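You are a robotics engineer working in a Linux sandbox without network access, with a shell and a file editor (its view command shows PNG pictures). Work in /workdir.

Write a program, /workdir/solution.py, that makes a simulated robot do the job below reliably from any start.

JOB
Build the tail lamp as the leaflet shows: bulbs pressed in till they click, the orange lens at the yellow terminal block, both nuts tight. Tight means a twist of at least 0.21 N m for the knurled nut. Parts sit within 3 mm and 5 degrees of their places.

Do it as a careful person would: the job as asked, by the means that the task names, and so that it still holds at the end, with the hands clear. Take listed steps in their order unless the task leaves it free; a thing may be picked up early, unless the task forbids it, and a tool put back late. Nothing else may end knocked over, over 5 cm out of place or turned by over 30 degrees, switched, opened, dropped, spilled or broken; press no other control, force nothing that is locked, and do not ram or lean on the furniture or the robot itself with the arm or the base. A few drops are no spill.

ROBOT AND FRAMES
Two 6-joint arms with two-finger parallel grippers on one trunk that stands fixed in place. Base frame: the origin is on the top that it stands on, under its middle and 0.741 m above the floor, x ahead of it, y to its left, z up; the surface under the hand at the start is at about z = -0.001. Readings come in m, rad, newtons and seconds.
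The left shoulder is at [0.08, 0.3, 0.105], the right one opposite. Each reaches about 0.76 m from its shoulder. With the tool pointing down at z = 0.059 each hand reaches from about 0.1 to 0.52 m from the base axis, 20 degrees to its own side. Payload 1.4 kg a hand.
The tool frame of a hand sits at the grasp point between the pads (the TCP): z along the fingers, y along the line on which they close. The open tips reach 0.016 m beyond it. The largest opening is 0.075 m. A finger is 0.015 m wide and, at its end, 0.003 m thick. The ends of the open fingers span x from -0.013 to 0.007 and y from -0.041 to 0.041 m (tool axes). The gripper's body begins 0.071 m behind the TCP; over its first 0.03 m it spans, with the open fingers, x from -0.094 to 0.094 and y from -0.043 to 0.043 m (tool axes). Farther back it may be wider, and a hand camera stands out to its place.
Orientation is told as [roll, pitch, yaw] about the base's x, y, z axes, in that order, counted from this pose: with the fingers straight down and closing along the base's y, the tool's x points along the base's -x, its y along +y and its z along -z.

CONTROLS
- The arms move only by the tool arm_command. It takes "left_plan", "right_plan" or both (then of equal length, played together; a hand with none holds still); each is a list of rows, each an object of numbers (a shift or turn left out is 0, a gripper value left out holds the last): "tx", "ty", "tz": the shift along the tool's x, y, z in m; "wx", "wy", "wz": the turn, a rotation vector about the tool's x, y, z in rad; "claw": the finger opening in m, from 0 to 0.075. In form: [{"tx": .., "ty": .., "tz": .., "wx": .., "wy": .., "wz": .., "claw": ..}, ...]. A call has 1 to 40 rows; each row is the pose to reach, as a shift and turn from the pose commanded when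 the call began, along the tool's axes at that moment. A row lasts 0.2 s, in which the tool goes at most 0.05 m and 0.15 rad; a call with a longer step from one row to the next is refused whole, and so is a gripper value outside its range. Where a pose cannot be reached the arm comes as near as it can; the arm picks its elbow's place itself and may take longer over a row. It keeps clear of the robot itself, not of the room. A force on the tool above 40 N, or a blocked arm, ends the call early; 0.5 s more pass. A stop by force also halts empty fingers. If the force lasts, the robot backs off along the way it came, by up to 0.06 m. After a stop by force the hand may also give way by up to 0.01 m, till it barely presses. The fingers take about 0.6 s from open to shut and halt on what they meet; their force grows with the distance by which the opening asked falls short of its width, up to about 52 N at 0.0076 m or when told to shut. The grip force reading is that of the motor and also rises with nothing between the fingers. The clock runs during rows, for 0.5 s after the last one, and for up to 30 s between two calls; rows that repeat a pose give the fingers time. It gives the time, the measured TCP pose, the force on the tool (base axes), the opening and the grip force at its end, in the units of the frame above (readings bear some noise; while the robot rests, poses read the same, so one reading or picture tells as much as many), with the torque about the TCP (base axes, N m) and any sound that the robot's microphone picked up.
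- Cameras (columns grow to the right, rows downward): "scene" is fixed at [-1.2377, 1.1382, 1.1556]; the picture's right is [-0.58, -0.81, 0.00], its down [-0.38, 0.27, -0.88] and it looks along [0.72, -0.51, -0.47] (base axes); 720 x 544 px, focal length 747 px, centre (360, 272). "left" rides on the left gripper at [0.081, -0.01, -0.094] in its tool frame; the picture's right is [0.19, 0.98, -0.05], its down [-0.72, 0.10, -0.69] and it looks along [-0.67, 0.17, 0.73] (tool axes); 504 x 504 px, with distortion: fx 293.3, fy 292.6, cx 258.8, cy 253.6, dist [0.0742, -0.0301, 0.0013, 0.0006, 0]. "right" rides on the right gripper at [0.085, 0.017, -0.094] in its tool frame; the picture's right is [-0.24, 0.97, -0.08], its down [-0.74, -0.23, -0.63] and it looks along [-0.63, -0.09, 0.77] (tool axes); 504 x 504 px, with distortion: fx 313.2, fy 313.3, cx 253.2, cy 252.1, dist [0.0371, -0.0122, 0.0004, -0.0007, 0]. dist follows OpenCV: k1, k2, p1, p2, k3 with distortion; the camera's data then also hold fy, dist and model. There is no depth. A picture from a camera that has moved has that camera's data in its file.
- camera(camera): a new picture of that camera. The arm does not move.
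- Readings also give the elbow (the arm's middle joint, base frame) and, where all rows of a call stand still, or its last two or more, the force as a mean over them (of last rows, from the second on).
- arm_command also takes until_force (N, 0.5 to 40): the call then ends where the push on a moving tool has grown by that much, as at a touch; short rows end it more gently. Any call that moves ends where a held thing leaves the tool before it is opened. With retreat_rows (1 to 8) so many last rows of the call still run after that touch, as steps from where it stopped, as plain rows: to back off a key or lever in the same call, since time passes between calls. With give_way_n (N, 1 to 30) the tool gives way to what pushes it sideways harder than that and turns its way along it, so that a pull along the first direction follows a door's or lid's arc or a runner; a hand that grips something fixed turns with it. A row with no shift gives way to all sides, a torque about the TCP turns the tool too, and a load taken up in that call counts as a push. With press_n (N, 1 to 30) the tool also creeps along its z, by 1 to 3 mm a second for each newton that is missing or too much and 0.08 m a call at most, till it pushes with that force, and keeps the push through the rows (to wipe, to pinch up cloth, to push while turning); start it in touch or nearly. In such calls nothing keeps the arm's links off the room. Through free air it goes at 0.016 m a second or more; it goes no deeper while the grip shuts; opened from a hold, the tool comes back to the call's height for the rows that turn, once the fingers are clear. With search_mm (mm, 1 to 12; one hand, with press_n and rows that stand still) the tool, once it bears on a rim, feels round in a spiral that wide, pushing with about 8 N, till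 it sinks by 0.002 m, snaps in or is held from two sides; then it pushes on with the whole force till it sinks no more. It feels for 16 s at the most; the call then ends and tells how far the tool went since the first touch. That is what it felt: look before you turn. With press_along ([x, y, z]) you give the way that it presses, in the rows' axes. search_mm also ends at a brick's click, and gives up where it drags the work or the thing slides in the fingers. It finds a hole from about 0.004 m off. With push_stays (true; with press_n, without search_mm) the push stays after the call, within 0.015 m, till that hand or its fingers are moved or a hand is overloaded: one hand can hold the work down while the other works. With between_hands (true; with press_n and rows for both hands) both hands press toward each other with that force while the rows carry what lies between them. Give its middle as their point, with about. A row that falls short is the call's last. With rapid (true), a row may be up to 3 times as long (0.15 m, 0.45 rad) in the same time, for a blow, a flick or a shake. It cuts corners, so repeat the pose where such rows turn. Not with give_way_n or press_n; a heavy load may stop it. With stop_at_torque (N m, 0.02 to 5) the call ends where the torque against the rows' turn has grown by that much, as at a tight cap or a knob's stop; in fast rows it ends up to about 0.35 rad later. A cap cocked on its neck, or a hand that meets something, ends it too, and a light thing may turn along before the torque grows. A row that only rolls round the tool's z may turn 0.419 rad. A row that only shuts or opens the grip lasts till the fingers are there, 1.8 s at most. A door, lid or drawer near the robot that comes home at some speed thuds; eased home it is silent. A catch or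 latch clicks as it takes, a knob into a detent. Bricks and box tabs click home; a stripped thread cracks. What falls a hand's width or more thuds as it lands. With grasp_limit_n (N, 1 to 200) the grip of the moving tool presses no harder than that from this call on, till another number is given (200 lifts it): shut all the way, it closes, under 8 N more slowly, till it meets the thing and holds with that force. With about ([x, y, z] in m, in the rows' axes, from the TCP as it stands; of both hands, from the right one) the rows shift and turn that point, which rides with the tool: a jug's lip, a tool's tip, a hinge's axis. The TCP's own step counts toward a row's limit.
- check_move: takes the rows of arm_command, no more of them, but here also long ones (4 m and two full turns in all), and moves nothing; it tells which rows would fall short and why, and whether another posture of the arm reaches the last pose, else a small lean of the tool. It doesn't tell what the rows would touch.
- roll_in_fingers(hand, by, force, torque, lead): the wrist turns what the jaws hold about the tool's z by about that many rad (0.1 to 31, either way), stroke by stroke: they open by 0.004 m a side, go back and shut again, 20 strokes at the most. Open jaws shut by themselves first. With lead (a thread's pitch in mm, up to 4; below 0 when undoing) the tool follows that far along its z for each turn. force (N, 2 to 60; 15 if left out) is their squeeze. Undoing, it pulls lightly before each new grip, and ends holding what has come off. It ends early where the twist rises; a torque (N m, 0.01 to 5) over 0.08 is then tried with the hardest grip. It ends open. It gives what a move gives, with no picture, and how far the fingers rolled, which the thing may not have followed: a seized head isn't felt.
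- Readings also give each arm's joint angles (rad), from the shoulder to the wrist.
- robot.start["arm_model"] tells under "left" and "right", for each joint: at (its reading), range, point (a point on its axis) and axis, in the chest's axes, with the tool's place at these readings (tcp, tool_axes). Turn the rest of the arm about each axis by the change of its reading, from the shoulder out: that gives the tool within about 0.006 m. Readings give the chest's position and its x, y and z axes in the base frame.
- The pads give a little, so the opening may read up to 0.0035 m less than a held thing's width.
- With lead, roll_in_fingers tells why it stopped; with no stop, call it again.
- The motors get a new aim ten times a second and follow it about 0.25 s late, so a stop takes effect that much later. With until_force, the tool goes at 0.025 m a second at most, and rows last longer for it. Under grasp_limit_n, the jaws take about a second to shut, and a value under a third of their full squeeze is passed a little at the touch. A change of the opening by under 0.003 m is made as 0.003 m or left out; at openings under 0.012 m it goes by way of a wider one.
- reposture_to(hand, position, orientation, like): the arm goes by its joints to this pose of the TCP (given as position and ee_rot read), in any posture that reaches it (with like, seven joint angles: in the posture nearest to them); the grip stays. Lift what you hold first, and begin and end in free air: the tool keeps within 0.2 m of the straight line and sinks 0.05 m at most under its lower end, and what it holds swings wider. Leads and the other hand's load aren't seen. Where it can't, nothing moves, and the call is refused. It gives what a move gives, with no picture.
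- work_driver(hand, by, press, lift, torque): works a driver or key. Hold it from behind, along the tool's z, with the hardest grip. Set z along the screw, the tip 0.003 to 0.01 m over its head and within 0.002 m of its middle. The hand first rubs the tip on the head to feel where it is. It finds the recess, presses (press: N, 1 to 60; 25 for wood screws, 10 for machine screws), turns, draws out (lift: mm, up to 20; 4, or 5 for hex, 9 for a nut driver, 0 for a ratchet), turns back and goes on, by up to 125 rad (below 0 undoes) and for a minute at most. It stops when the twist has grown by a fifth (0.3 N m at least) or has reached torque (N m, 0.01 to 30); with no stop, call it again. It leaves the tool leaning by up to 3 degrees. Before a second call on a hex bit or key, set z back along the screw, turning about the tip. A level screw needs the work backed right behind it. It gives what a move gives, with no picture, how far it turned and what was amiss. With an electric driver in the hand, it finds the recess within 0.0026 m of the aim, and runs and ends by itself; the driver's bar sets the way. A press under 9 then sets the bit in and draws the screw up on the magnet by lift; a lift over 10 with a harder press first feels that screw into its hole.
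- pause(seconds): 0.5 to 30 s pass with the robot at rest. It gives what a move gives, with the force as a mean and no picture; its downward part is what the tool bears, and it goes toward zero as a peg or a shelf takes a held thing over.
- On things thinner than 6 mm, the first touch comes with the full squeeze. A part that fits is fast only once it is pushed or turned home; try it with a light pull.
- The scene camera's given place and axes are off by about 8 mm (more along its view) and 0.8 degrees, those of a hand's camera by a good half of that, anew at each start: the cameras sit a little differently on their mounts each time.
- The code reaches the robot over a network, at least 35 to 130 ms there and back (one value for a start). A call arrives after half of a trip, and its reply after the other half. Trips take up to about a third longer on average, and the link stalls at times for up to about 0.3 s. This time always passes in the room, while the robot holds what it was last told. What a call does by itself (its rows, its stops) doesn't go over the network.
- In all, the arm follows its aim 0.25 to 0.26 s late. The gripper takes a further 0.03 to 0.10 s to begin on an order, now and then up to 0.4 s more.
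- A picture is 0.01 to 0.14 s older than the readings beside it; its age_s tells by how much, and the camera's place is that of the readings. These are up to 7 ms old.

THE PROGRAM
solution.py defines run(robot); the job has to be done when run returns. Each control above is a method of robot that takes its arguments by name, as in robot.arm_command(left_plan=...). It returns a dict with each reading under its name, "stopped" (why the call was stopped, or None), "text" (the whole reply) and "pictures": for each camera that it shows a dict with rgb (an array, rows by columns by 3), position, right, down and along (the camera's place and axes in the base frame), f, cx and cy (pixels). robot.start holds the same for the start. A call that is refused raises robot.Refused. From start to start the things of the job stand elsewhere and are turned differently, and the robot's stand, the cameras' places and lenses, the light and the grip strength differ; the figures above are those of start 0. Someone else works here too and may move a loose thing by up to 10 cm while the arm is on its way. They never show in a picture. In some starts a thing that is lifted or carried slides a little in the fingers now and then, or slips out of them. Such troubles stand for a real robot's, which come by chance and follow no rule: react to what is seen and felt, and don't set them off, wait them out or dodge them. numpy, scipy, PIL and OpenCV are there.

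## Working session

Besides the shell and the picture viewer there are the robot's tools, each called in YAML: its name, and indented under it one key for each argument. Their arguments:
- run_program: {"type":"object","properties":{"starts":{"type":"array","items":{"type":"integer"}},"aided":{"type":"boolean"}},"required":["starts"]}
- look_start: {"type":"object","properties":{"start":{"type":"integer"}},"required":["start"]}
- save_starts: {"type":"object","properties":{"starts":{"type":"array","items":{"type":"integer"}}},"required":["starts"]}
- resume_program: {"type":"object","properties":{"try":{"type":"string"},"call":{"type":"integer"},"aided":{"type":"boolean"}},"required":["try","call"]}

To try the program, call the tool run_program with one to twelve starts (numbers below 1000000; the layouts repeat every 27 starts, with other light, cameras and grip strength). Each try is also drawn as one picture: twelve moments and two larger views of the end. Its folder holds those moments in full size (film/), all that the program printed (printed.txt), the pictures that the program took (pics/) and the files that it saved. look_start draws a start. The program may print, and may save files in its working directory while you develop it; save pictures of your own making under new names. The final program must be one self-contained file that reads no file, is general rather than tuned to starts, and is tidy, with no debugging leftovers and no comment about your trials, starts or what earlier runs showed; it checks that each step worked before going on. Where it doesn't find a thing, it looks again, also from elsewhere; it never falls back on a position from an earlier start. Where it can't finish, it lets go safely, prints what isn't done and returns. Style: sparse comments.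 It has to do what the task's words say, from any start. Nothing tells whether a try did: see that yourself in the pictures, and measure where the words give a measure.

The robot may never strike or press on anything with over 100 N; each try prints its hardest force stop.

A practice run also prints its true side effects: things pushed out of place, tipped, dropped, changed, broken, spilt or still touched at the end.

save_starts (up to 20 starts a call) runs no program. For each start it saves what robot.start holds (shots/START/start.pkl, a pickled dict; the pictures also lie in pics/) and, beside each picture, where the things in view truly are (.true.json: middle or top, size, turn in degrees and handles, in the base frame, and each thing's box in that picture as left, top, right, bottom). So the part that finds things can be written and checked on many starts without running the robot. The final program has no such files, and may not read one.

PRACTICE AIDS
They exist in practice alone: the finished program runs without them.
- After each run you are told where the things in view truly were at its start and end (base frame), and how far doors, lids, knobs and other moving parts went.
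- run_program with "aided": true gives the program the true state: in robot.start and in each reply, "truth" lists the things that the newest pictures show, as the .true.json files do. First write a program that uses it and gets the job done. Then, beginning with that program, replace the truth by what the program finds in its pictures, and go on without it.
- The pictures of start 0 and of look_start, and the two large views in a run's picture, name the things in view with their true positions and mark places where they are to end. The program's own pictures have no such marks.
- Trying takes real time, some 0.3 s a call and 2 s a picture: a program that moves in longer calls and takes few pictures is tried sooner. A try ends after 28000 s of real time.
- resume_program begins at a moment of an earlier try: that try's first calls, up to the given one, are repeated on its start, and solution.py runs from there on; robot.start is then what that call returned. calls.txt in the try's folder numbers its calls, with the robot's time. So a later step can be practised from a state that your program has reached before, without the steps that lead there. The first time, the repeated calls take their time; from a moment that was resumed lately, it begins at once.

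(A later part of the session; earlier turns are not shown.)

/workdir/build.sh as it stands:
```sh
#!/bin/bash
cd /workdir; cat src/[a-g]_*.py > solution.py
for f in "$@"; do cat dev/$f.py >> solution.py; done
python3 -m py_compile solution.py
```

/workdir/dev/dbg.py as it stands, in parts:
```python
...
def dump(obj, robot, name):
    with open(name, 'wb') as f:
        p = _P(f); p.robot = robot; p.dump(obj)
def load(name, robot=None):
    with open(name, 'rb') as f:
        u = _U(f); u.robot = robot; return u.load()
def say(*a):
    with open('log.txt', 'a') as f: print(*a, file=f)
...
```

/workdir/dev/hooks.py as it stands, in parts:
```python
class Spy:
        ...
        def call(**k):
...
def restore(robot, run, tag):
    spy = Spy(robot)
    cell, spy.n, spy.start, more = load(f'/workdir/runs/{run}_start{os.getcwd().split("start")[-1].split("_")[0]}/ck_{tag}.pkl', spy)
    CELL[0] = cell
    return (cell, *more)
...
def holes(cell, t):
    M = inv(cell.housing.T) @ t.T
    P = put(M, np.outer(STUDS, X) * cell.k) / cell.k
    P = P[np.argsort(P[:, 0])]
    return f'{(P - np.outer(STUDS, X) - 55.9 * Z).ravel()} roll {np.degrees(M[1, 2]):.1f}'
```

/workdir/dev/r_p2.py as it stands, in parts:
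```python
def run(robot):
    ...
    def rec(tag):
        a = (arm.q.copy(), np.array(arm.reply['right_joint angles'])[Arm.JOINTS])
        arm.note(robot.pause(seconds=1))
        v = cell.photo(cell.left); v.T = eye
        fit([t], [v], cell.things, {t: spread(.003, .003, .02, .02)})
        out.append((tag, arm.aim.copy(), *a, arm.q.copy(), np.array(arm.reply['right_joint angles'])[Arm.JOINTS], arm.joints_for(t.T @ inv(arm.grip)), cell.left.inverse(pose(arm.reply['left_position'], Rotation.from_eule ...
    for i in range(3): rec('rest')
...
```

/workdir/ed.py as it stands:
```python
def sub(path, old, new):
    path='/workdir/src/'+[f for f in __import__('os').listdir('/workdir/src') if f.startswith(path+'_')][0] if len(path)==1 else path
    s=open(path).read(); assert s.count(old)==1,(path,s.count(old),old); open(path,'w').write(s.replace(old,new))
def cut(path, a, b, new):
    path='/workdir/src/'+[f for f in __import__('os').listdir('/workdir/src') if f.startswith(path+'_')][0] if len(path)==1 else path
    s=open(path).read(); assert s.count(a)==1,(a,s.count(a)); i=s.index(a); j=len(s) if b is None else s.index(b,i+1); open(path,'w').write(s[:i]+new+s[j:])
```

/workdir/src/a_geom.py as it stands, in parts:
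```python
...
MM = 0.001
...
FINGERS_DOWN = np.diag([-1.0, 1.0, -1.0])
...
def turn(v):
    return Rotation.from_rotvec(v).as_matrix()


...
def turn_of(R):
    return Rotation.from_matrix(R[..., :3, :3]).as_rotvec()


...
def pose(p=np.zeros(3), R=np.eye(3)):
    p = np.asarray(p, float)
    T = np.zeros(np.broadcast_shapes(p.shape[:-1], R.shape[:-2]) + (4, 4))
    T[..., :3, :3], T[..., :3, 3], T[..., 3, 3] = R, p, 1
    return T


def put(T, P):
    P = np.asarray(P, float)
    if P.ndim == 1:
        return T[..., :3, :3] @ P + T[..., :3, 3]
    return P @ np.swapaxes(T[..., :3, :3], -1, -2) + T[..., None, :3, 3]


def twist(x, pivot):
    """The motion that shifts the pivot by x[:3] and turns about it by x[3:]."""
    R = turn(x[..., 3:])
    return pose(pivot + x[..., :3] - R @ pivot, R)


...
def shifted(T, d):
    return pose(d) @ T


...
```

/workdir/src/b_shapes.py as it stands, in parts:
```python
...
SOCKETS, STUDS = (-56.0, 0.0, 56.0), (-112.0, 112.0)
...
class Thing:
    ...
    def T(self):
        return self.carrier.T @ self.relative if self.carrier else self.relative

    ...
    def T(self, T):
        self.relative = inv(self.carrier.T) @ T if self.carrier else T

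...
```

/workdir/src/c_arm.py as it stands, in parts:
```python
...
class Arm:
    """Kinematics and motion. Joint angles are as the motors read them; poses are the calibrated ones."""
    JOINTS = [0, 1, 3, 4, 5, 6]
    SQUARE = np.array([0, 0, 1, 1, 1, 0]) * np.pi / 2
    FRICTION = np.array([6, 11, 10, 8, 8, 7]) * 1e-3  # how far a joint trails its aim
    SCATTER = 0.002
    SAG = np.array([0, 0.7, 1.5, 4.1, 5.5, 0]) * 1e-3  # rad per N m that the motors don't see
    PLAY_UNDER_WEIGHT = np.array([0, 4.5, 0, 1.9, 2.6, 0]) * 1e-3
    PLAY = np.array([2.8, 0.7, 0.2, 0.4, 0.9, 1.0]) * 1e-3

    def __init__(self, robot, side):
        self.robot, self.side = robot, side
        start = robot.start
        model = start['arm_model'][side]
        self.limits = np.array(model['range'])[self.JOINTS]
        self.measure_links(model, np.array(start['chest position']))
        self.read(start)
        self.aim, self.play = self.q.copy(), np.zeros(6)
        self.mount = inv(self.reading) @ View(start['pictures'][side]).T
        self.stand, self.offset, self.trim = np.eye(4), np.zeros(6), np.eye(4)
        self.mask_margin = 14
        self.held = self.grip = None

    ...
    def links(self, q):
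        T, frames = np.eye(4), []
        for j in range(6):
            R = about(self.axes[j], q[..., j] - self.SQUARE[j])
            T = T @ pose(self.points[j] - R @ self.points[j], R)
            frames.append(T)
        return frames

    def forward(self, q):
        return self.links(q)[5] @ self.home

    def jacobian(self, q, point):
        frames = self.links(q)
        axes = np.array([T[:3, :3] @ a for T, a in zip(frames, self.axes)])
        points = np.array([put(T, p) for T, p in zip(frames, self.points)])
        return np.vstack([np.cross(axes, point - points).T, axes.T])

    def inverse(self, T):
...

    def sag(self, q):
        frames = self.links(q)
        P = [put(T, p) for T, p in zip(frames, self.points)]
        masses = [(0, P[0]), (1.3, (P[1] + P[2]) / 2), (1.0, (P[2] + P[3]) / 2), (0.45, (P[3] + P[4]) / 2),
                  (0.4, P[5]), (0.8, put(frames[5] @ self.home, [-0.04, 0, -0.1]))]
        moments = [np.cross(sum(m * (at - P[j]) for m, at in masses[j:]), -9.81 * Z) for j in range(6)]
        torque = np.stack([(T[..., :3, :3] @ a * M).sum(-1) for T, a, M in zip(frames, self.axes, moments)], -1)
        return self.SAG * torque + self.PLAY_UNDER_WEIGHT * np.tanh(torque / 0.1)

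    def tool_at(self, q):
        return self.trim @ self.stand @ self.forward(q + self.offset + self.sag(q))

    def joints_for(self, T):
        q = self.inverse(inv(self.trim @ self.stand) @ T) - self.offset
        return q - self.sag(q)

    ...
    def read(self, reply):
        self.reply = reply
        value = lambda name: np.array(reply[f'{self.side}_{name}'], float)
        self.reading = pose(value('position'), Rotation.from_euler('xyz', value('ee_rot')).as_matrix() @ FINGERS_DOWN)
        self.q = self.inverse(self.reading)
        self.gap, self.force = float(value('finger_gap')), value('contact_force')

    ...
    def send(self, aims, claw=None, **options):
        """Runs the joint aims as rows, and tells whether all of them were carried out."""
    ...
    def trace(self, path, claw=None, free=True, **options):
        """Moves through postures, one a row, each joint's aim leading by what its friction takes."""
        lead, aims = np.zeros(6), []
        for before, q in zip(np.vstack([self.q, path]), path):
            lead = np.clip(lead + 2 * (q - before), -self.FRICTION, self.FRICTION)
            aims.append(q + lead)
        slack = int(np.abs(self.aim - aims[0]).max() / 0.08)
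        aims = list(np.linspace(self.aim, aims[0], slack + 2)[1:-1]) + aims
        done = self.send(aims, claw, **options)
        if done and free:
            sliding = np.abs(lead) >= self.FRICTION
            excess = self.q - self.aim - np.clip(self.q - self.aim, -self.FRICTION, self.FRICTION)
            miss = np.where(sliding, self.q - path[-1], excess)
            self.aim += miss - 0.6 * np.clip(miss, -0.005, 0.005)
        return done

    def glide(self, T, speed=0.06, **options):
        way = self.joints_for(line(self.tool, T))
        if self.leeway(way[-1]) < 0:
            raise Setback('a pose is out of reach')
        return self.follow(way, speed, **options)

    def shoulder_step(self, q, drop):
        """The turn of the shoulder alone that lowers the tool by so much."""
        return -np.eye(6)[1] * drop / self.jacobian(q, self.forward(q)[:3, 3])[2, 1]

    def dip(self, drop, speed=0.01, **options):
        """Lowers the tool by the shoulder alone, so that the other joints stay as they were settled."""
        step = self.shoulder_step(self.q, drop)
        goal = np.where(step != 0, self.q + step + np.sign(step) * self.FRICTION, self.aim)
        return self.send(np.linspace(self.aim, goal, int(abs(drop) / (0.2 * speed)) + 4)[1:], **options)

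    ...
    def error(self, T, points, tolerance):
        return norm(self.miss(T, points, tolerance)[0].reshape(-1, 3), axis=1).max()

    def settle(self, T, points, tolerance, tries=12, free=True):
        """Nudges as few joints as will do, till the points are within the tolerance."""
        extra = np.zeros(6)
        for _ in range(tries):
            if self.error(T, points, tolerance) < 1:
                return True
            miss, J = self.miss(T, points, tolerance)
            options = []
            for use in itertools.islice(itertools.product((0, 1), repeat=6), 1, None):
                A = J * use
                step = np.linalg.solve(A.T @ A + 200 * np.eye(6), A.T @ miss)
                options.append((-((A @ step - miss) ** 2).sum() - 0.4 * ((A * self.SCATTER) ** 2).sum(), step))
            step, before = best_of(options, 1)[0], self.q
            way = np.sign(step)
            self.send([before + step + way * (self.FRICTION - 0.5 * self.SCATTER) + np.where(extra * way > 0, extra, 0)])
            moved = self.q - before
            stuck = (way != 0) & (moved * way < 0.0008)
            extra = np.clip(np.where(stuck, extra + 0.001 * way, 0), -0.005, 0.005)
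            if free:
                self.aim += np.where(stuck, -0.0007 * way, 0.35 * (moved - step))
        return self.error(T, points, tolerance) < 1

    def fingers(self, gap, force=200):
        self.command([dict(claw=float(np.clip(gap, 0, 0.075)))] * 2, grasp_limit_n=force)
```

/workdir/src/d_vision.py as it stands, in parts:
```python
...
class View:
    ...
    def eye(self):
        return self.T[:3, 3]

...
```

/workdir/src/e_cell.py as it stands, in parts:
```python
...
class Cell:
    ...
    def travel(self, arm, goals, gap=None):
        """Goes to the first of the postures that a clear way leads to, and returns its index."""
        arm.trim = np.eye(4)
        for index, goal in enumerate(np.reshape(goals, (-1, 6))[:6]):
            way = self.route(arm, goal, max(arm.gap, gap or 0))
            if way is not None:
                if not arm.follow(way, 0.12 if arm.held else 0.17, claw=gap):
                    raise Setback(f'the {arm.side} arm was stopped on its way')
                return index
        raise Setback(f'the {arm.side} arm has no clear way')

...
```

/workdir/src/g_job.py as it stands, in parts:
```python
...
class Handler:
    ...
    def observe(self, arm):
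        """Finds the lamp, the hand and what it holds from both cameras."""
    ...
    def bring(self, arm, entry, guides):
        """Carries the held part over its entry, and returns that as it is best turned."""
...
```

```bash
cd /workdir && grep TRIAL runs/019_start5/log.txt | cut -c1-150; cat runs/019_start5/printed.txt
```

```text
TRIAL 3 3 hover [-1.94  0.1   8.85 -1.94  0.48  7.67] roll -0.2
TRIAL   down [-1.71  0.26 -0.03 -1.71  0.68  0.12] roll -0.3 [3.7 4.6 2. ]
TRIAL   stir [-2.68  1.75  0.24 -2.69  0.56  2.36] roll -0.2 [ 0.  -0.3 -1.5] [289.84 138.11]
TRIAL   stir [-2.81  0.74 -0.08 -2.82  2.14  1.78] roll -0.5 [-3.  -3.7 -2.3] [289.28 138.12]
TRIAL 3 6 hover [ 1.55 -1.51  3.53  1.54 -0.47  5.08] roll 0.3
TRIAL   down [-0.72  0.75 -1.33 -0.74  4.38 -1.63] roll -0.0 [4.1 5.3 0.3]
TRIAL   stir [-0.09  2.53  1.98 -0.14 -2.13  3.05] roll -0.1 [-1.7 -5.  -2.7] [289.87 138.12]
TRIAL   stir [-0.75  2.16  0.6  -0.76  1.01  2.85] roll -0.2 [-2.2 -6.1 -3.1] [289.92 138.16]
TRIAL 6 6 hover [ 1.27 -0.27  4.48  1.27 -0.51  5.03] roll -0.1
TRIAL   down [-0.74  0.52 -1.88 -0.74  0.45 -2.74] roll -0.2 [2.3 1.9 0.3]
TRIAL   stir [-0.64  0.92  2.68 -0.72  0.88 -3.05] roll -0.3 [-3.8 -7.  -4.3] [289.92 138.  ]
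TRIAL   stir [-3.41 -0.12  0.09 -3.42  0.14  1.91] roll -0.2 [-4.5 -7.8 -4. ] [289.93 137.99]
TRIAL 6 10 hover [ 0.97 -0.93  4.77  0.97 -1.14  5.29] roll 0.2
TRIAL   down [-0.46  0.75 -4.14 -0.46  0.15 -4.82] roll -0.1 [ 1.8  2.7 -0.4]
TRIAL   stir [-0.62 -0.06  3.41 -0.78 -0.56 -4.99] roll -0.0 [-1.8 -3.1 -2.4] [289.88 138.06]
TRIAL   stir [-0.46 -0.34  7.16 -0.62 -0.51 -1.3 ] roll -0.7 [-0.8 -3.8 -1.9] [289.93 138.07]
TRIAL 1.5 4 hover [-0.09  0.21  9.14 -0.09 -0.21  9.02] roll -0.3
TRIAL   down [-0.66 -0.69 -2.18 -0.66 -0.54 -1.18] roll 0.5 [1.4 3.9 0.5]
TRIAL   stir [-0.79  1.05 -0.44 -0.8   0.6   1.39] roll 0.1 [-2.5 -4.1 -2.6] [289.85 138.19]
TRIAL   stir [-0.95  1.37  2.37 -0.95  0.57  3.96] roll -0.2 [-4.6 -6.7 -3.5] [289.86 138.15]
TRIAL 10 8 hover [ 1.68 -1.46  0.09  1.66 -1.64  2.83] roll 0.4
TRIAL   down [  0.67  -0.91 -13.87   0.66  -0.93 -12.11] roll 0.4 [1.7 4.8 0. ]
TRIAL   stir [-0.72  0.41 -5.59 -0.73  0.5  -7.42] roll -0.4 [-1.9 -3.6 -2.3] [289.89 138.18]
TRIAL   stir [-0.74  0.53 -6.69 -0.74  0.2  -6.19] roll -0.0 [-0.2 -1.  -2.1] [289.9  138.18]
```

```bash
cd /workdir && cat > dev/t27.py <<'E'
import sys; sys.path.insert(0,'/workdir')
import subprocess; subprocess.run(['bash','-c','cat src/[a-g]_*.py dev/dbg.py dev/hooks.py > /tmp/lib.py'],cwd='/workdir'); sys.path.insert(0,'/tmp')
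from lib import *
np.set_printoptions(suppress=True,linewidth=220,precision=1,floatmode='fixed',sign=' ')
def history(runs, side, ck):
    class R: pass
    r=R(); cell,n,r.start,_=load(ck,r)
    arm=Arm(r,side); C=arm.reading.copy(); out=[]
    log=[]
    for run,upto in runs: log+=[e for e in pickle.load(open(f'/workdir/runs/{run}/calls.pkl','rb')) if e[0]<=upto]
    for n,name,k,rep in log:
        if side+'_plan' not in k: continue
        rows=np.array([[row.get(a,0) for a in ('tx','ty','tz','wx','wy','wz')] for row in k[side+'_plan']])
        Cs=C@pose(rows[:,:3],turn(rows[:,3:])); C=Cs[-1]
        arm.read(rep); out.append((n,Cs,arm.q.copy(),np.r_[arm.force,rep[side+'_moment']],rep))
    return arm,out
if __name__=='__main__':
    arm,out=history([('015_start5',97),('019_start5',999)],'right','/workdir/runs/015_start5/ck_survey.pkl')
    q0=None
    for n,Cs,q,w,rep in out:
        if n>90:
            a=arm.inverse(Cs); J=arm.jacobian(q,arm.forward(q)[:3,3])
            f=lambda v:' '.join(f'{x:4.0f}' for x in v)
            print(n,f'{len(Cs):2d}','dq',f((q-q0)*1e3),'| last',f((a[-1]-a[max(-4,-len(a))])*1e3),'| lag',f((a[-1]-q)*1e3),'| xyz',(Cs[-1]-arm.forward(q))[:3,3]*1e3,'| tau',f(J.T@w*100))
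        q0=q
E
OMP_NUM_THREADS=1 python3 dev/t27.py
```

```text
91  4 dq   12   22   79  -99    8   -3 | last    6   15   66  -84   11   -2 | lag    0    1    9   -8    4   -1 | xyz [-1.1 -0.6 -2.4] | tau  -28    2  -14  -12   22   -2
92  1 dq   -8  -28    3    0   -2    6 | last    0    0    0    0    0    0 | lag   -9   -3   -3   -0   -2   -1 | xyz [ 1.1 -1.4  1.3] | tau   30    6   -8  -21  -15  -14
93  6 dq   -1   33   64  -83   -1  -10 | last   -2   20   29  -44    3   -4 | lag    1   12    4  -12    3   -2 | xyz [ 0.6 -0.4 -3.0] | tau  -22  -30  -41   10   15    5
94  1 dq    1    7    0  -11   -1    6 | last    0    0    0    0    0    0 | lag   -4    6   -3   -6   -2   -1 | xyz [ 2.2 -0.7 -0.3] | tau   -1   -7  -34  -18    7  -11
95  2 dq   -1   -0    0    0    0   -1 | last    0    0    0    0    0    0 | lag   -3    7   -4   -7   -2    0 | xyz [ 2.3 -0.5 -0.3] | tau   11  -15  -15   20   -7    0
96  8 dq    2  -49 -135  183    1   -5 | last   -1  -11  -47   58    0   -1 | lag   -4   -7  -13    3   -5   -4 | xyz [ 3.6 -0.4  4.5] | tau   -3   50   88   -3    6   -0
99 24 dq 1174 1086 -1413   82  148 1190 | last   86   81 -105    5   11   88 | lag    1   16  -38    7    5    8 | xyz [ 2.8  4.6  2.4] | tau   -1  148  209  158   -3    8
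104  4 dq   -8   -2   29  -52  -12    6 | last   -9   -2   27  -40  -14    9 | lag   -6    1  -10   -6   -8    5 | xyz [ 2.9  2.4  2.4] | tau   16  -72 -177 -162   -1  -15
107  5 dq    3   -7   46  -40    1    0 | last    0  -10   39  -29   -1    1 | lag   -1  -11    2  -12   -1   -2 | xyz [ 1.6  2.3  4.8] | tau  -46  -95 -170 -135   19  -16
110 38 dq   -3   -8   11  -13   -3    6 | last    1   24  -33   18   -0   14 | lag   -4    7  -15    2   -4    0 | xyz [ 2.4  1.6  1.0] | tau   -6   74   53   16   -1    1
113 38 dq   -3  -31   60  -50   -8   -5 | last    1   23  -32   16   -0   14 | lag   -2   10  -25   10   -1    4 | xyz [ 1.9  2.4  2.3] | tau   38  114  167  117   -8   11
116  5 dq   -6   -3  -42   44   -7    3 | last   -6  -12  -20   28   -9    8 | lag   -5  -25  -16    3  -11    7 | xyz [  1.6   1.9  16.0] | tau   14  140  130   57    2   -2
119  4 dq    4  -17   59  -39   -8  -11 | last    5  -18   40  -31  -11  -10 | lag    2  -20  -10  -10   -7   -3 | xyz [  0.9   5.2  12.3] | tau   -3  -19 -134 -138    1   -9
122  5 dq   -4   -1   27  -37    7    7 | last   -3   -7   25  -28    8    7 | lag   -1  -19    2  -16    4    7 | xyz [ 2.5  2.6  8.3] | tau  -46  -21 -150 -150   18  -16
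125 38 dq    5  -13   12   -7    2   21 | last    9   36  -44   22    0   14 | lag    2    6  -19   -0    3    7 | xyz [ 1.4  4.0  2.7] | tau  -42  134  195  133   21    3
128 38 dq   -5  -13   28  -28  -11  -18 | last    9   35  -42   21    0   14 | lag    2    9  -26    7   -1    4 | xyz [ 1.0  4.3  3.1] | tau  -43  153  235  162   21   -0
131  5 dq   -7   -6  -52   53   -9   -5 | last   -4  -10  -23   26   -9   -6 | lag   -4  -29   -7   -9   -9   -5 | xyz [  2.4   3.1  15.7] | tau  -14  155  121   38   11    3
134  4 dq    5  -15   72  -60   -0    2 | last    4  -16   48  -43   -3    1 | lag    2  -20   -6  -13   -4    1 | xyz [  1.0   4.9  11.4] | tau  -22   46  -82 -114   11  -15
137  5 dq   -3    2   29  -37    1   -0 | last   -2   11   23  -27   -6   -1 | lag   -1    3    2  -20   -9    1 | xyz [ 1.2  4.1 -0.9] | tau  -52  -16  -70  -62   23   -9
140 38 dq    3  -11   14  -13   -1    1 | last    9   34  -41   20    0   14 | lag    1   12  -29    5   -2    8 | xyz [ 1.6  5.0  2.7] | tau    0  213  314  205    6    9
143 38 dq    5   18  -36   24    1    2 | last    9   35  -42   21    0   14 | lag    1    7  -15    2    3    7 | xyz [ 1.2  2.6  1.0] | tau   16  200  323  226   -2   10
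146  5 dq   -7  -14  -42   48   -5   -3 | last   -6  -14  -16   26   -8   -6 | lag   -5  -31   -4  -10  -13   -5 | xyz [  2.3   2.6  15.9] | tau  -34  139   94   17   19    2
149  4 dq   -5  -11   64  -49   -7    3 | last   -8  -15   44  -36  -11    1 | lag   -4  -25    1  -16   -8    0 | xyz [  2.4   3.4  11.9] | tau   27  -42 -139 -119   -6  -11
152  5 dq    5   -1   41  -48    6   -1 | last    3    7   26  -31    6   -3 | lag    4   -4    1  -16    3   -1 | xyz [ 0.4  4.0  2.1] | tau  -15   13  -62  -71    3   -3
155 38 dq    2  -14   13  -10   -1    4 | last   13   42  -54   23    6   14 | lag    3   12  -29    7   -2    3 | xyz [ 0.8  5.3  3.1] | tau    9  113  153   91    2    0
158 38 dq    6   19  -49   46   16   -2 | last   13   43  -56   25    5   14 | lag    5   16  -22   -1   -2    7 | xyz [-0.3  5.5 -0.8] | tau  -47   93  141   94   15   -3
161  5 dq   -4   28 -121  114    9   -2 | last   -3   36 -102   93    8   -6 | lag   -2   20  -45   20    1   -7 | xyz [ 3.6  3.4  3.2] | tau   23  151  191  120   -8   13
164  5 dq    7   20    8  -10   -2    1 | last    4   14    8  -10   -6   -4 | lag    4   18  -17   -4  -10   -4 | xyz [-0.6  5.5 -2.9] | tau    6   -3  -68  -72    3   -8
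167  5 dq   -7    9   25  -25   -6   -2 | last   -4    1   27  -25   -9   -3 | lag   -3   -4   -3  -15   -7   -0 | xyz [ 2.4  3.9  3.4] | tau   30  -25  -99  -91   -8   -3
170 38 dq    2   -6    3   -6    4    3 | last    5   29  -35   19   -0   14 | lag    0   10  -23    5    1    5 | xyz [ 1.7  3.3  1.9] | tau   16  126  180  120   -3    2
173 38 dq    1  -11   14  -14   -2    3 | last    6   28  -35   18   -0   14 | lag   -1    8  -17   -0   -2    3 | xyz [ 1.9  3.2  1.1] | tau   44  171  280  200   -8    8
176  5 dq   -2   -1  -53   47  -12   -3 | last   -2  -10  -23   26   -8   -7 | lag   -0  -14  -20    5   -4   -7 | xyz [  1.3   2.8  12.0] | tau  -45   92   60   10   17   -4
179  4 dq   -2   -5   67  -47    2   -1 | last   -3  -17   49  -39    7   -6 | lag   -1  -17  -11   -7    7   -5 | xyz [  4.1   3.1  11.1] | tau   10   30  -75  -99   -5   -7
182  6 dq    2   -7   72  -75    2   -1 | last   -1   -8   30  -34    1   -3 | lag   -2  -13  -21    2   -2   -1 | xyz [  3.0   4.3  12.0] | tau   39  -14 -118 -114  -12   -5
185 38 dq    1  -15    4   -9    0   -0 | last   11   39  -48   23    2   14 | lag    4   17  -30   12    3    7 | xyz [ 0.4  4.1  0.8] | tau   -0  119  168  108    2    4
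188 38 dq    0   10  -19   17   -1    2 | last   11   39  -48   22    2   14 | lag    1    6  -11   -6   -2    5 | xyz [ 0.9  4.0  0.7] | tau   -8  101   87   34   11   -7
191  6 dq   -6   -0  -84   90   -1   -4 | last   -2   -2  -44   44   -3   -3 | lag   -2  -16  -26    4   -2   -5 | xyz [  3.1   4.0  14.6] | tau   49  157  132   47  -10    8
```

```bash
cd /workdir && cat > dev/t28.py <<'E'
from t27 import *
def torque(self,q):
    frames = self.links(q)
    P = [put(T, p) for T, p in zip(frames, self.points)]
    masses = [(0, P[0]), (1.3, (P[1] + P[2]) / 2), (1.0, (P[2] + P[3]) / 2), (0.45, (P[3] + P[4]) / 2), (0.4, P[5]), (0.8, put(frames[5] @ self.home, [-0.04, 0, -0.1]))]
    moments = [np.cross(sum(m * (at - P[j]) for m, at in masses[j:]), -9.81 * Z) for j in range(6)]
    return np.stack([(T[..., :3, :3] @ a * M).sum(-1) for T, a, M in zip(frames, self.axes, moments)], -1)
sets=[]
for s in (0,5,7,12):
    for side in ('left','right'):
        arm,out=history([(f'015_start{s}',186)],side,f'/workdir/runs/015_start{s}/ck_survey.pkl')
        st=arm.robot.start; print(s,side,st[side+'_position'],st[side+'_ee_rot'],st[side+'_joint angles'],len(out))
        arm.read(st); sets.append((s,side,arm,arm.q.copy(),out))
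def predict(S,g,loc):
    s,side,arm,q0,out=S; E=twist(loc[:6]*1e-3,arm.forward(q0)[:3,3]); res=[]; lags=[]
    Call=E@np.concatenate([o[1] for o in out]); A=arm.inverse(Call); tg=torque(arm,A)
    B=(g[:6]+g[6:12]*np.abs(tg))*1e-3*(1+loc[12:18]); A=A+tg*loc[6:12]*1e-3
    i=0; Q=[]
    for n,Cs,q,w,rep in out:
        p=q0
        for a,b in zip(A[i:i+len(Cs)],B[i:i+len(Cs)]): p=np.clip(p,a-b,a+b)
        i+=len(Cs); Q.append(p); q0=q
    Q=np.array(Q); M=np.array([o[2] for o in out]); a,b=arm.forward(M),arm.forward(Q)
    return np.c_[(a-b)[:,:3,3]*1e3,turn_of(a@inv(b))*1e3],(M-Q)*1e3
g=np.array([6,8,8,8,8,7,0,.5,.5,0,0,0.]); locs=np.zeros((len(sets),18))
W=np.array([1,1,.7,.35,.35,.35]); pr=np.r_[[8]*3,[25]*3,[2]*6,[.25]*6]
for it in range(2):
    for i,S in enumerate(sets):
        locs[i]=least_squares(lambda l:np.r_[(predict(S,g,l)[0]*W).ravel(),l/pr],locs[i],diff_step=None,loss='soft_l1',max_nfev=12,x_scale=pr).x
    g=least_squares(lambda g:np.r_[np.concatenate([(predict(S,g,l)[0]*W).ravel() for S,l in zip(sets,locs)]),g[6:]/3],g,loss='soft_l1',max_nfev=8).x
    print(np.round(g,2).tolist())
for S,l in zip(sets,locs):
    r,m=predict(S,g,l); arm=S[2]; T0=arm.forward(S[3]); C=twist(l[:6]*1e-3,T0[:3,3])@T0
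    print(S[:2],'cmd0',C[:3,3]*1e3,turn_of(C[:3,:3]@FINGERS_DOWN)*1e3,'grav',l[6:12],'fr',l[12:]*100,'\n    res',r.std(0),m.std(0))
E
cd dev && time OMP_NUM_THREADS=1 python3 t28.py
```

```text
0 left [0.3965, 0.2959, 0.1088] [-0.005, 0.017, 0.002] [0.009, 0.44, 0.0, 1.353, 1.365, 1.564, 0.01] 17
0 right [0.3978, -0.2949, 0.1182] [0.009, 0.028, -0.004] [0.009, 0.459, 0.0, 1.29, 1.421, 1.562, 0.012] 22
5 left [0.3966, 0.295, 0.1122] [-0.009, 0.019, 0.002] [0.009, 0.443, 0.0, 1.337, 1.381, 1.562, 0.01] 18
5 right [0.397, -0.2955, 0.1184] [0.007, 0.035, -0.004] [0.009, 0.461, 0.0, 1.29, 1.426, 1.564, 0.01] 94
7 left [0.3974, 0.2955, 0.1078] [-0.007, 0.014, 0.003] [0.009, 0.442, 0.0, 1.356, 1.358, 1.564, 0.012] 18
7 right [0.3984, -0.2944, 0.1186] [0.01, 0.024, 0.0] [0.01, 0.457, 0.0, 1.29, 1.417, 1.559, 0.009] 94
12 left [0.3966, 0.2947, 0.1129] [-0.01, 0.019, 0.002] [0.009, 0.443, 0.0, 1.333, 1.384, 1.56, 0.01] 18
12 right [0.3982, -0.2949, 0.1188] [0.009, 0.028, -0.002] [0.009, 0.461, 0.0, 1.286, 1.424, 1.562, 0.01] 33
[5.78, 4.53, 3.62, 7.24, 7.35, 6.98, 0.0, 0.9, 1.2, 1.43, 5.47, 0.29]
[5.6, 3.35, 3.01, 6.84, 7.04, 6.96, -0.0, 1.04, 1.27, 2.07, 7.75, 0.28]
(0, 'left') cmd0 [ 396.5  296.0  108.4] [-5.2 17.8  1.7] grav [-0.0  0.5 -0.2 -0.6  0.4 -0.0] fr [-26.9 -17.5 -25.5 -25.6  -9.0 -14.1] 
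    res [ 0.7  0.6  0.8  1.9  3.3  1.9] [ 3.7  2.9  2.5  3.3  2.3  4.5]
(0, 'right') cmd0 [ 398.1 -294.7  118.5] [ 6.5 30.5 -3.4] grav [-0.0 -0.2  0.5 -0.8  0.9  0.0] fr [  4.1   3.1  -5.6 -25.1   2.0  14.1] 
    res [ 0.7  0.6  0.9  2.3  2.6  3.0] [ 3.7  2.7  3.6  2.9  3.0  5.2]
(5, 'left') cmd0 [ 396.4  295.1  111.7] [-8.0 20.2  2.7] grav [ 0.0  0.0  0.4  0.4  2.1  0.0] fr [-29.5  -2.5 -17.0 -15.7   4.3 -23.1] 
    res [ 1.0  0.8  0.5  2.6  3.1  2.0] [ 3.6  4.7  4.9  4.5  2.1  4.4]
(5, 'right') cmd0 [ 395.9 -296.3  119.1] [ 6.0 32.8 -2.5] grav [-0.0  1.1 -0.3 -1.0  0.4 -0.0] fr [-43.4  32.0 -14.8   2.8 -18.2 -16.8] 
    res [ 0.9  1.1  1.5  4.4  3.6  2.5] [ 2.6  3.0  6.7  4.5  2.6  3.0]
(7, 'left') cmd0 [ 397.3  295.4  107.3] [-6.0 15.3  2.7] grav [ 0.0  0.3  0.1  0.1  0.8  0.0] fr [-16.1  -4.5 -24.7 -57.0   4.5   6.1] 
    res [ 0.6  0.9  0.7  3.2  3.1  2.6] [ 2.3  2.7  3.9  4.4  2.8  4.1]
(7, 'right') cmd0 [ 398.6 -294.8  119.3] [ 11.2  22.4   1.5] grav [-0.0  1.2  0.2 -0.6 -0.1  0.0] fr [-38.2  -8.6 -40.7 -41.2 -19.8 -18.1] 
    res [ 0.9  1.1  2.2  4.8  3.8  2.2] [ 2.1  3.7  8.9  5.8  2.4  2.3]
(12, 'left') cmd0 [ 396.0  295.2  112.5] [-9.9 20.4  2.2] grav [ 0.0  0.2  0.2  0.5  0.3 -0.0] fr [-22.3 -15.9 -19.4 -53.4   1.3  12.9] 
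    res [ 0.6  0.7  0.8  3.4  2.6  1.6] [ 2.4  3.1  3.6  3.2  3.2  3.0]
(12, 'right') cmd0 [ 399.1 -295.1  122.7] [ 9.4 20.2 -1.9] grav [-0.0  0.4  2.1  1.1  0.5  0.0] fr [-27.2  28.5   8.8  10.8   2.0  -6.1] 
    res [ 0.9  1.6  2.8  9.2  4.4  2.9] [  1.9   7.2  10.5   8.3   4.1   2.7]
real	0m7.068s
user	0m6.935s
sys	0m0.060s
```

```bash
cd /workdir
python3 - <<'E'
from ed import *
sub('c',"    FRICTION = np.array([6, 11, 10, 8, 8, 7]) * 1e-3  # how far a joint trails its aim\n","""    STIFFNESS = np.array([80, 80, 80, 40, 10, 10])  # N m per rad
    DRAG = np.array([0.36, 0.28, 0.22, 0.22, 0.07, 0.065])  # N m, and a share of the load on top
""")
sub('c',"        self.aim, self.play = self.q.copy(), np.zeros(6)\n","        self.aim, self.play, self.bias = self.q.copy(), np.zeros(6), np.zeros(6)\n")
sub('c',"    def sag(self, q):\n","    def weight(self, q):\n")
sub('c',"""        torque = np.stack([(T[..., :3, :3] @ a * M).sum(-1) for T, a, M in zip(frames, self.axes, moments)], -1)
""","""        return np.stack([(T[..., :3, :3] @ a * M).sum(-1) for T, a, M in zip(frames, self.axes, moments)], -1)

    def friction(self, q):
        \"\"\"How far each joint trails its aim.\"\"\"
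        return (self.DRAG + 0.085 * np.abs(self.weight(q))) / self.STIFFNESS

    def sag(self, q):
        torque = self.weight(q)
""")
cut('c','        lead, aims = np.zeros(6), []','    def glide(','''        lead, aims = np.zeros(6), []
        for before, q, band in zip(np.vstack([self.q, path]), path, self.friction(path)):
            lead = np.clip(lead + 2 * (q - before), -band, band)
            aims.append(q + lead + self.bias)
        slack = int(np.abs(self.aim - aims[0]).max() / 0.04)
        done = self.send(list(np.linspace(self.aim, aims[0], slack + 2)[1:-1]) + aims, claw, **options)
        if done and free:
            off = self.q + self.bias - self.aim
            self.bias -= 0.35 * np.where(np.abs(lead) >= band, self.q - path[-1], off - np.clip(off, -band, band))
        return done

''')
sub('c',"self.q + step + np.sign(step) * self.FRICTION, self.aim)","self.q + self.bias + step + np.sign(step) * self.friction(self.q), self.q + self.bias)")
cut('c','            self.send([before + step','        return self.error(T, points, tolerance) < 1\n\n    def fingers','''            lead = way * (self.friction(before) - 0.5 * self.SCATTER) + np.where(extra * way > 0, extra, 0)
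            self.send([before + self.bias + step + lead])
            moved = self.q - before
            stuck = (way != 0) & (moved * way < 0.0008)
            extra = np.clip(np.where(stuck, extra + 0.0015 * way, 0), -0.006, 0.006)
            if free:
                self.bias -= np.where(stuck | (way == 0), 0, 0.2 * (moved - step))
''')
sub('e',"        arm.trim = np.eye(4)\n","        arm.trim, arm.bias = np.eye(4), np.zeros(6)\n")
E
cat > dev/r_p4.py <<'E'
def run(robot):
    cell, = restore(robot, '015', 'picked'); H = Handler(cell); arm = cell.right; k = cell.k; robot = cell.robot
    t = arm.held
    entry = H.bring(arm, pose(55.9 * k * Z), np.outer(STUDS, X)); H.observe(arm)
    tgt = lambda z: shifted(cell.housing.T @ entry @ inv(arm.grip), z * MM * Z)
    try:
      for i in range(14):
        arm.glide(tgt(5), 0.03)
        if i % 2:
            q = arm.joints_for(tgt(0))
            target, points = arm.tool_at(q + arm.shoulder_step(q, -0.005)), put(arm.grip, np.outer(STUDS, X) * cell.k)
            n = robot.n; arm.settle(target, points, (0.7 * MM, 4 * MM, 0.04), 8); say('TRIAL settle', robot.n - n, holes(cell, t))
            arm.dip(0.013, 0.02)
        else:
            say('TRIAL glide   ', holes(cell, t))
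            arm.glide(tgt(-8), 0.02, free=False)
        H.observe(arm); say('TRIAL       ->', holes(cell, t), arm.bias * 1e3)
        arm.glide(tgt(15), 0.03)
    except Exception: traceback.print_exc()
    pickle.dump(cell.robot.log, open('calls.pkl', 'wb'))
E
./build.sh dbg hooks r_p4
```

```text
(no output)
```

resume_program:
  try: "015_start5"
  call: 97

```text
start 5: the program ran to its end; ended at 265 s after 115 calls; force stops 0; side effects: tl reflector is still touched; picture: runs/020_start5/film.png
truly, at the start (base frame, m): lamp housing middle [0.282, 0.136, 0.035], turned -95.0 degrees; reflector plate middle [0.244, -0.298, 0.019], turned -95.0 degrees; cork gasket middle [0.318, -0.302, 0.02], turned 87.0 degrees; lamp bezel middle [0.392, -0.312, 0.018], turned 85.0 degrees; red lens middle [0.477, 0.256, 0.022], turned -10.0 degrees; white lens middle [0.396, 0.111, 0.022], turned 103.0 degrees; push-in bulb middle [0.317, 0.313, 0.026], turned 53.0 degrees; push-in bulb middle [0.35, 0.325, 0.018], turned -150.0 degrees; push-in bulb middle [0.548, 0.349, 0.01], turned -128.0 degrees; knurled nut middle [0.322, 0.423, 0.009], turned 39.0 degrees; knurled nut middle [0.436, 0.388, 0.016], turned -129.0 degrees; plate board middle [0.313, -0.304, 0.008], turned -95.0 degrees; lamp board middle [0.361, 0.199, 0.008], turned -95.0 degrees; tail lamp leaflet middle [0.631, -0.063, 0.133], turned -96.0 degrees
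truly, at the end (base frame, m): lamp housing middle [0.282, 0.136, 0.035], turned -95.0 degrees; reflector plate middle [0.289, 0.135, 0.076], turned -95.0 degrees; cork gasket middle [0.318, -0.302, 0.02], turned 87.0 degrees; lamp bezel middle [0.392, -0.312, 0.018], turned 85.0 degrees; orange lens middle [0.388, 0.03, 0.022], turned 129.0 degrees; red lens middle [0.477, 0.256, 0.022], turned -10.0 degrees; white lens middle [0.396, 0.111, 0.022], turned 103.0 degrees; push-in bulb middle [0.317, 0.313, 0.026], turned 53.0 degrees; push-in bulb middle [0.35, 0.325, 0.018], turned -150.0 degrees; push-in bulb middle [0.548, 0.349, 0.01], turned -128.0 degrees; knurled nut middle [0.322, 0.423, 0.009], turned 39.0 degrees; knurled nut middle [0.436, 0.388, 0.016], turned -129.0 degrees; lamp board middle [0.361, 0.199, 0.008], turned -95.0 degrees; tail lamp leaflet middle [0.631, -0.063, 0.133], turned -96.0 degrees; plate board middle [0.313, -0.304, 0.008], turned -95.0 degrees
```

```bash
cd /workdir && grep TRIAL runs/020_start5/log.txt | cut -c1-150; cat runs/020_start5/printed.txt
```

```text
TRIAL glide    [2.11 0.81 3.66 2.11 0.49 4.89] roll 0.0
TRIAL       -> [-0.08 -0.84 -8.36 -0.08 -0.4  -7.91] roll 0.1 [ -0.8    5.44 -18.01   2.04  -3.83   0.62]
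TRIAL settle 8 [0.14 0.66 5.46 0.13 0.86 4.94] roll 0.6
TRIAL       -> [-1.98 -2.22 -0.08 -1.98 -1.13  0.2 ] roll 0.6 [ -0.8   -0.65 -12.61  -1.98  -6.2    0.62]
TRIAL glide    [-0.43 -2.05  3.41 -0.44 -0.9   4.92] roll 0.2
TRIAL       -> [-0.11 -0.7  -9.5  -0.11 -0.26 -8.95] roll 0.3 [-0.8  -4.14 -3.52 -7.74 -6.76  0.62]
TRIAL settle 5 [0.13 0.28 3.7  0.13 0.46 3.62] roll 0.1
TRIAL       -> [ 0.79 -0.72 -9.38  0.71  3.78 -5.2 ] roll 0.5 [-0.8  -5.02 -4.6  -6.37 -6.11  0.72]
TRIAL glide    [ 2.11  0.9  -0.16  2.1   0.65  1.57] roll 0.2
TRIAL       -> [ 1.29  0.25 -0.29  1.26 -3.19  0.21] roll -0.4 [-1.24 -3.37 -8.68 -3.54 -5.72  1.74]
TRIAL settle 8 [ 1.82 -1.    1.2   1.81 -0.51  1.6 ] roll -0.1
TRIAL       -> [-0.5  -1.48  0.16 -0.69 -1.57 -9.13] roll 0.1 [ -1.69  -1.84 -10.17  -6.56  -5.89   1.92]
TRIAL glide    [1.19 2.13 4.15 1.18 1.68 5.71] roll 0.1
TRIAL       -> [ 0.94  1.1  -0.85  0.93  3.51 -0.32] roll -0.7 [ -1.06  -9.93   2.21 -13.36  -5.01   2.78]
TRIAL settle 8 [-2.39  1.15 12.71 -2.53  1.11  4.97] roll -0.6
TRIAL       -> [-2.23  1.29 -0.21 -2.23 -0.06  0.03] roll -0.2 [ -0.96  -0.58 -12.79  -8.57  -5.96   4.82]
TRIAL glide    [-1.63 -0.15  3.96 -1.63 -0.62  4.38] roll -0.1
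TRIAL       -> [-1.77  0.54 -0.09 -1.77  0.3   0.11] roll -0.5 [-0.96 -3.39 -6.66 -8.81 -6.57  2.95]
TRIAL settle 4 [-0.07  0.17  3.89 -0.07 -0.14  5.42] roll -0.4
TRIAL       -> [  0.98   0.53 -13.85   0.87  -0.1   -6.71] roll 0.4 [-0.45 -2.84 -9.86 -4.32 -7.33  2.39]
TRIAL glide    [ 1.63 -2.96  2.39  1.61 -2.43  4.53] roll 0.3
TRIAL       -> [ 2.43 -2.09 -0.01  2.43 -1.46  0.12] roll -0.0 [-0.45 -6.38 -4.03 -9.22 -7.32  2.36]
TRIAL settle 5 [-0.02 -0.12  5.19 -0.02 -0.09  4.28] roll -0.4
TRIAL       -> [-0.35 -0.04 -8.7  -0.41  3.67 -5.31] roll 0.1 [-0.45 -4.35 -6.73 -9.37 -7.11  2.94]
TRIAL glide    [1.44 1.41 4.42 1.43 1.04 5.24] roll 0.1
TRIAL       -> [ 1.23  0.22 -0.42  1.2  -3.13  0.22] roll -0.6 [-0.45 -4.   -5.95 -9.88 -7.11  2.92]
TRIAL settle 1 [-0.4  -0.28  3.15 -0.41  0.5   4.91] roll -0.4
TRIAL       -> [-1.71 -1.09 -0.02 -1.72  0.73  0.18] roll -0.3 [ -0.83  -7.58  -2.59 -10.33  -8.74   2.83]
```

```bash
cd /workdir && grep observe runs/020_start5/log.txt | cut -c1-270
```

```text
103 observe reflector [ 6.87 -1.83 68.07] ax [-1.39 -0.39] yaw -179.80 sup [  0.89 186.     0.92 171.     0.5   16.     0.8   97.  ] trim [ 0.22 -0.18 -0.44 -0.45  3.88 -1.85] grip [-18.66  -0.47  19.04] [ 0.38 15.11 -0.24] H [289.71 138.28]
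107 observe reflector [-0.08 -0.62 47.76] ax [-0.11  0.12] yaw -179.89 sup [  0.86 175.     0.95 156.     0.15  44.     0.79  56.  ] trim [ 0.49  0.4   0.13  0.91  2.41 -1.54] grip [-18.28  -0.46  18.68] [ 0.13 14.98 -0.18] H [289.82 138.1 ]
120 observe reflector [-1.98 -1.67 55.96] ax [-0.08  0.58] yaw -179.72 sup [  0.84 188.     0.95 164.     0.58  20.     0.78  61.  ] trim [-0.2   0.53  0.24 -0.04  3.05 -0.76] grip [-18.65  -0.47  18.92] [ 0.43 14.67 -0.22] H [289.88 138.11]
125 observe reflector [-0.11 -0.48 46.67] ax [-0.14  0.28] yaw -179.89 sup [  0.88 175.     0.96 153.     0.2   43.     0.78  56.  ] trim [-0.03  0.83 -0.54 -0.67  3.87 -1.56] grip [-18.29  -0.47  18.52] [ 0.14 14.53 -0.16] H [289.84 138.07]
135 observe reflector [ 0.75  1.53 48.61] ax [-1.08  0.53] yaw -178.85 sup [  0.86 182.     0.95 152.     0.28  35.     0.51  56.  ] trim [-0.36  1.11 -0.29 -1.28  2.54  1.1 ] grip [-18.28  -0.46  18.52] [ 0.15 14.54 -0.17] H [287.94 138.25]
140 observe reflector [ 1.28 -1.47 55.86] ax [-0.13 -0.35] yaw 179.12 sup [  0.83 187.     0.93 165.     0.35  27.     0.75  65.  ] trim [ 0.01  0.74 -0.26 -1.14  3.34 -1.44] grip [-18.32  -0.46  18.83] [ 0.23 15.55 -0.19] H [289.7  138.23]
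153 observe reflector [-0.59 -1.53 51.41] ax [2.38 0.07] yaw 179.98 sup [  0.83 179.     0.96 166.     0.47  15.     0.8   60.  ] trim [ 0.08  0.4   0.15  4.64  2.98 -3.64] grip [-18.93  -0.5   18.58] [ 0.18 12.79 -0.15] H [290.29 138.27]
158 observe reflector [ 0.93  2.3  55.31] ax [-0.13 -0.73] yaw -179.38 sup [  0.9  185.     0.95 161.     0.34  42.     0.79  73.  ] trim [-0.36  0.39 -0.38  1.17  1.89 -1.44] grip [-18.87  -0.48  18.56] [ 0.37 13.44 -0.26] H [289.2 138.4]
171 observe reflector [-2.23  0.61 55.81] ax [-0.06 -0.18] yaw 179.66 sup [  0.89 187.     0.95 167.     0.29  53.     0.86  62.  ] trim [-0.18  0.35 -0.35  0.45  3.1  -0.75] grip [-18.71  -0.49  18.74] [ 0.41 14.47 -0.22] H [289.72 138.2 ]
176 observe reflector [-1.77  0.42 55.91] ax [-0.05 -0.49] yaw 179.94 sup [  0.9  187.     0.96 164.     0.32  52.     0.84  63.  ] trim [0.1  0.24 0.18 0.55 1.71 0.3 ] grip [-18.67  -0.49  18.95] [ 0.43 15.21 -0.23] H [289.81 138.18]
185 observe reflector [ 0.93  0.21 45.62] ax [-1.82  0.39] yaw 179.84 sup [  0.86 173.     0.95 149.     0.18  43.     0.81  58.  ] trim [ 0.31  0.36 -0.63 -0.68  3.66 -3.58] grip [-18.39  -0.45  18.73] [ 0.37 15.22 -0.24] H [289.73 138.23]
190 observe reflector [ 2.43 -1.77 55.95] ax [-0.03 -0.03] yaw -179.84 sup [  0.84 186.     0.95 165.     0.73  18.     0.77  68.  ] trim [-0.07  0.7  -0.1  -0.76  2.72 -1.67] grip [-18.25  -0.39  18.54] [ 0.27 15.35 -0.25] H [289.73 138.22]
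200 observe reflector [-0.38  1.81 48.9 ] ax [-0.87  0.15] yaw -179.05 sup [  0.82 183.     0.95 152.     0.4   36.     0.48  56.  ] trim [-0.2   1.18  0.06  0.78  3.12 -1.11] grip [-18.39  -0.45  18.72] [ 0.3  15.4  -0.23] H [287.96 138.44]
205 observe reflector [ 1.22 -1.46 55.8 ] ax [-0.17 -0.6 ] yaw 179.14 sup [  0.88 187.     0.95 166.     0.49  28.     0.81  64.  ] trim [ 0.49  0.01 -0.09 -1.2   3.1  -3.09] grip [-18.61  -0.5   19.  ] [ 0.39 15.89 -0.25] H [289.83 138.3 ]
211 observe reflector [-1.72 -0.18 55.98] ax [-0.05 -0.34] yaw -179.54 sup [  0.86 187.     0.96 163.     0.33  33.     0.84  63.  ] trim [-0.35  0.65  0.1  -0.24  3.17 -0.08] grip [-18.55  -0.48  18.8 ] [ 0.42 15.44 -0.24] H [289.76 138.18]
```

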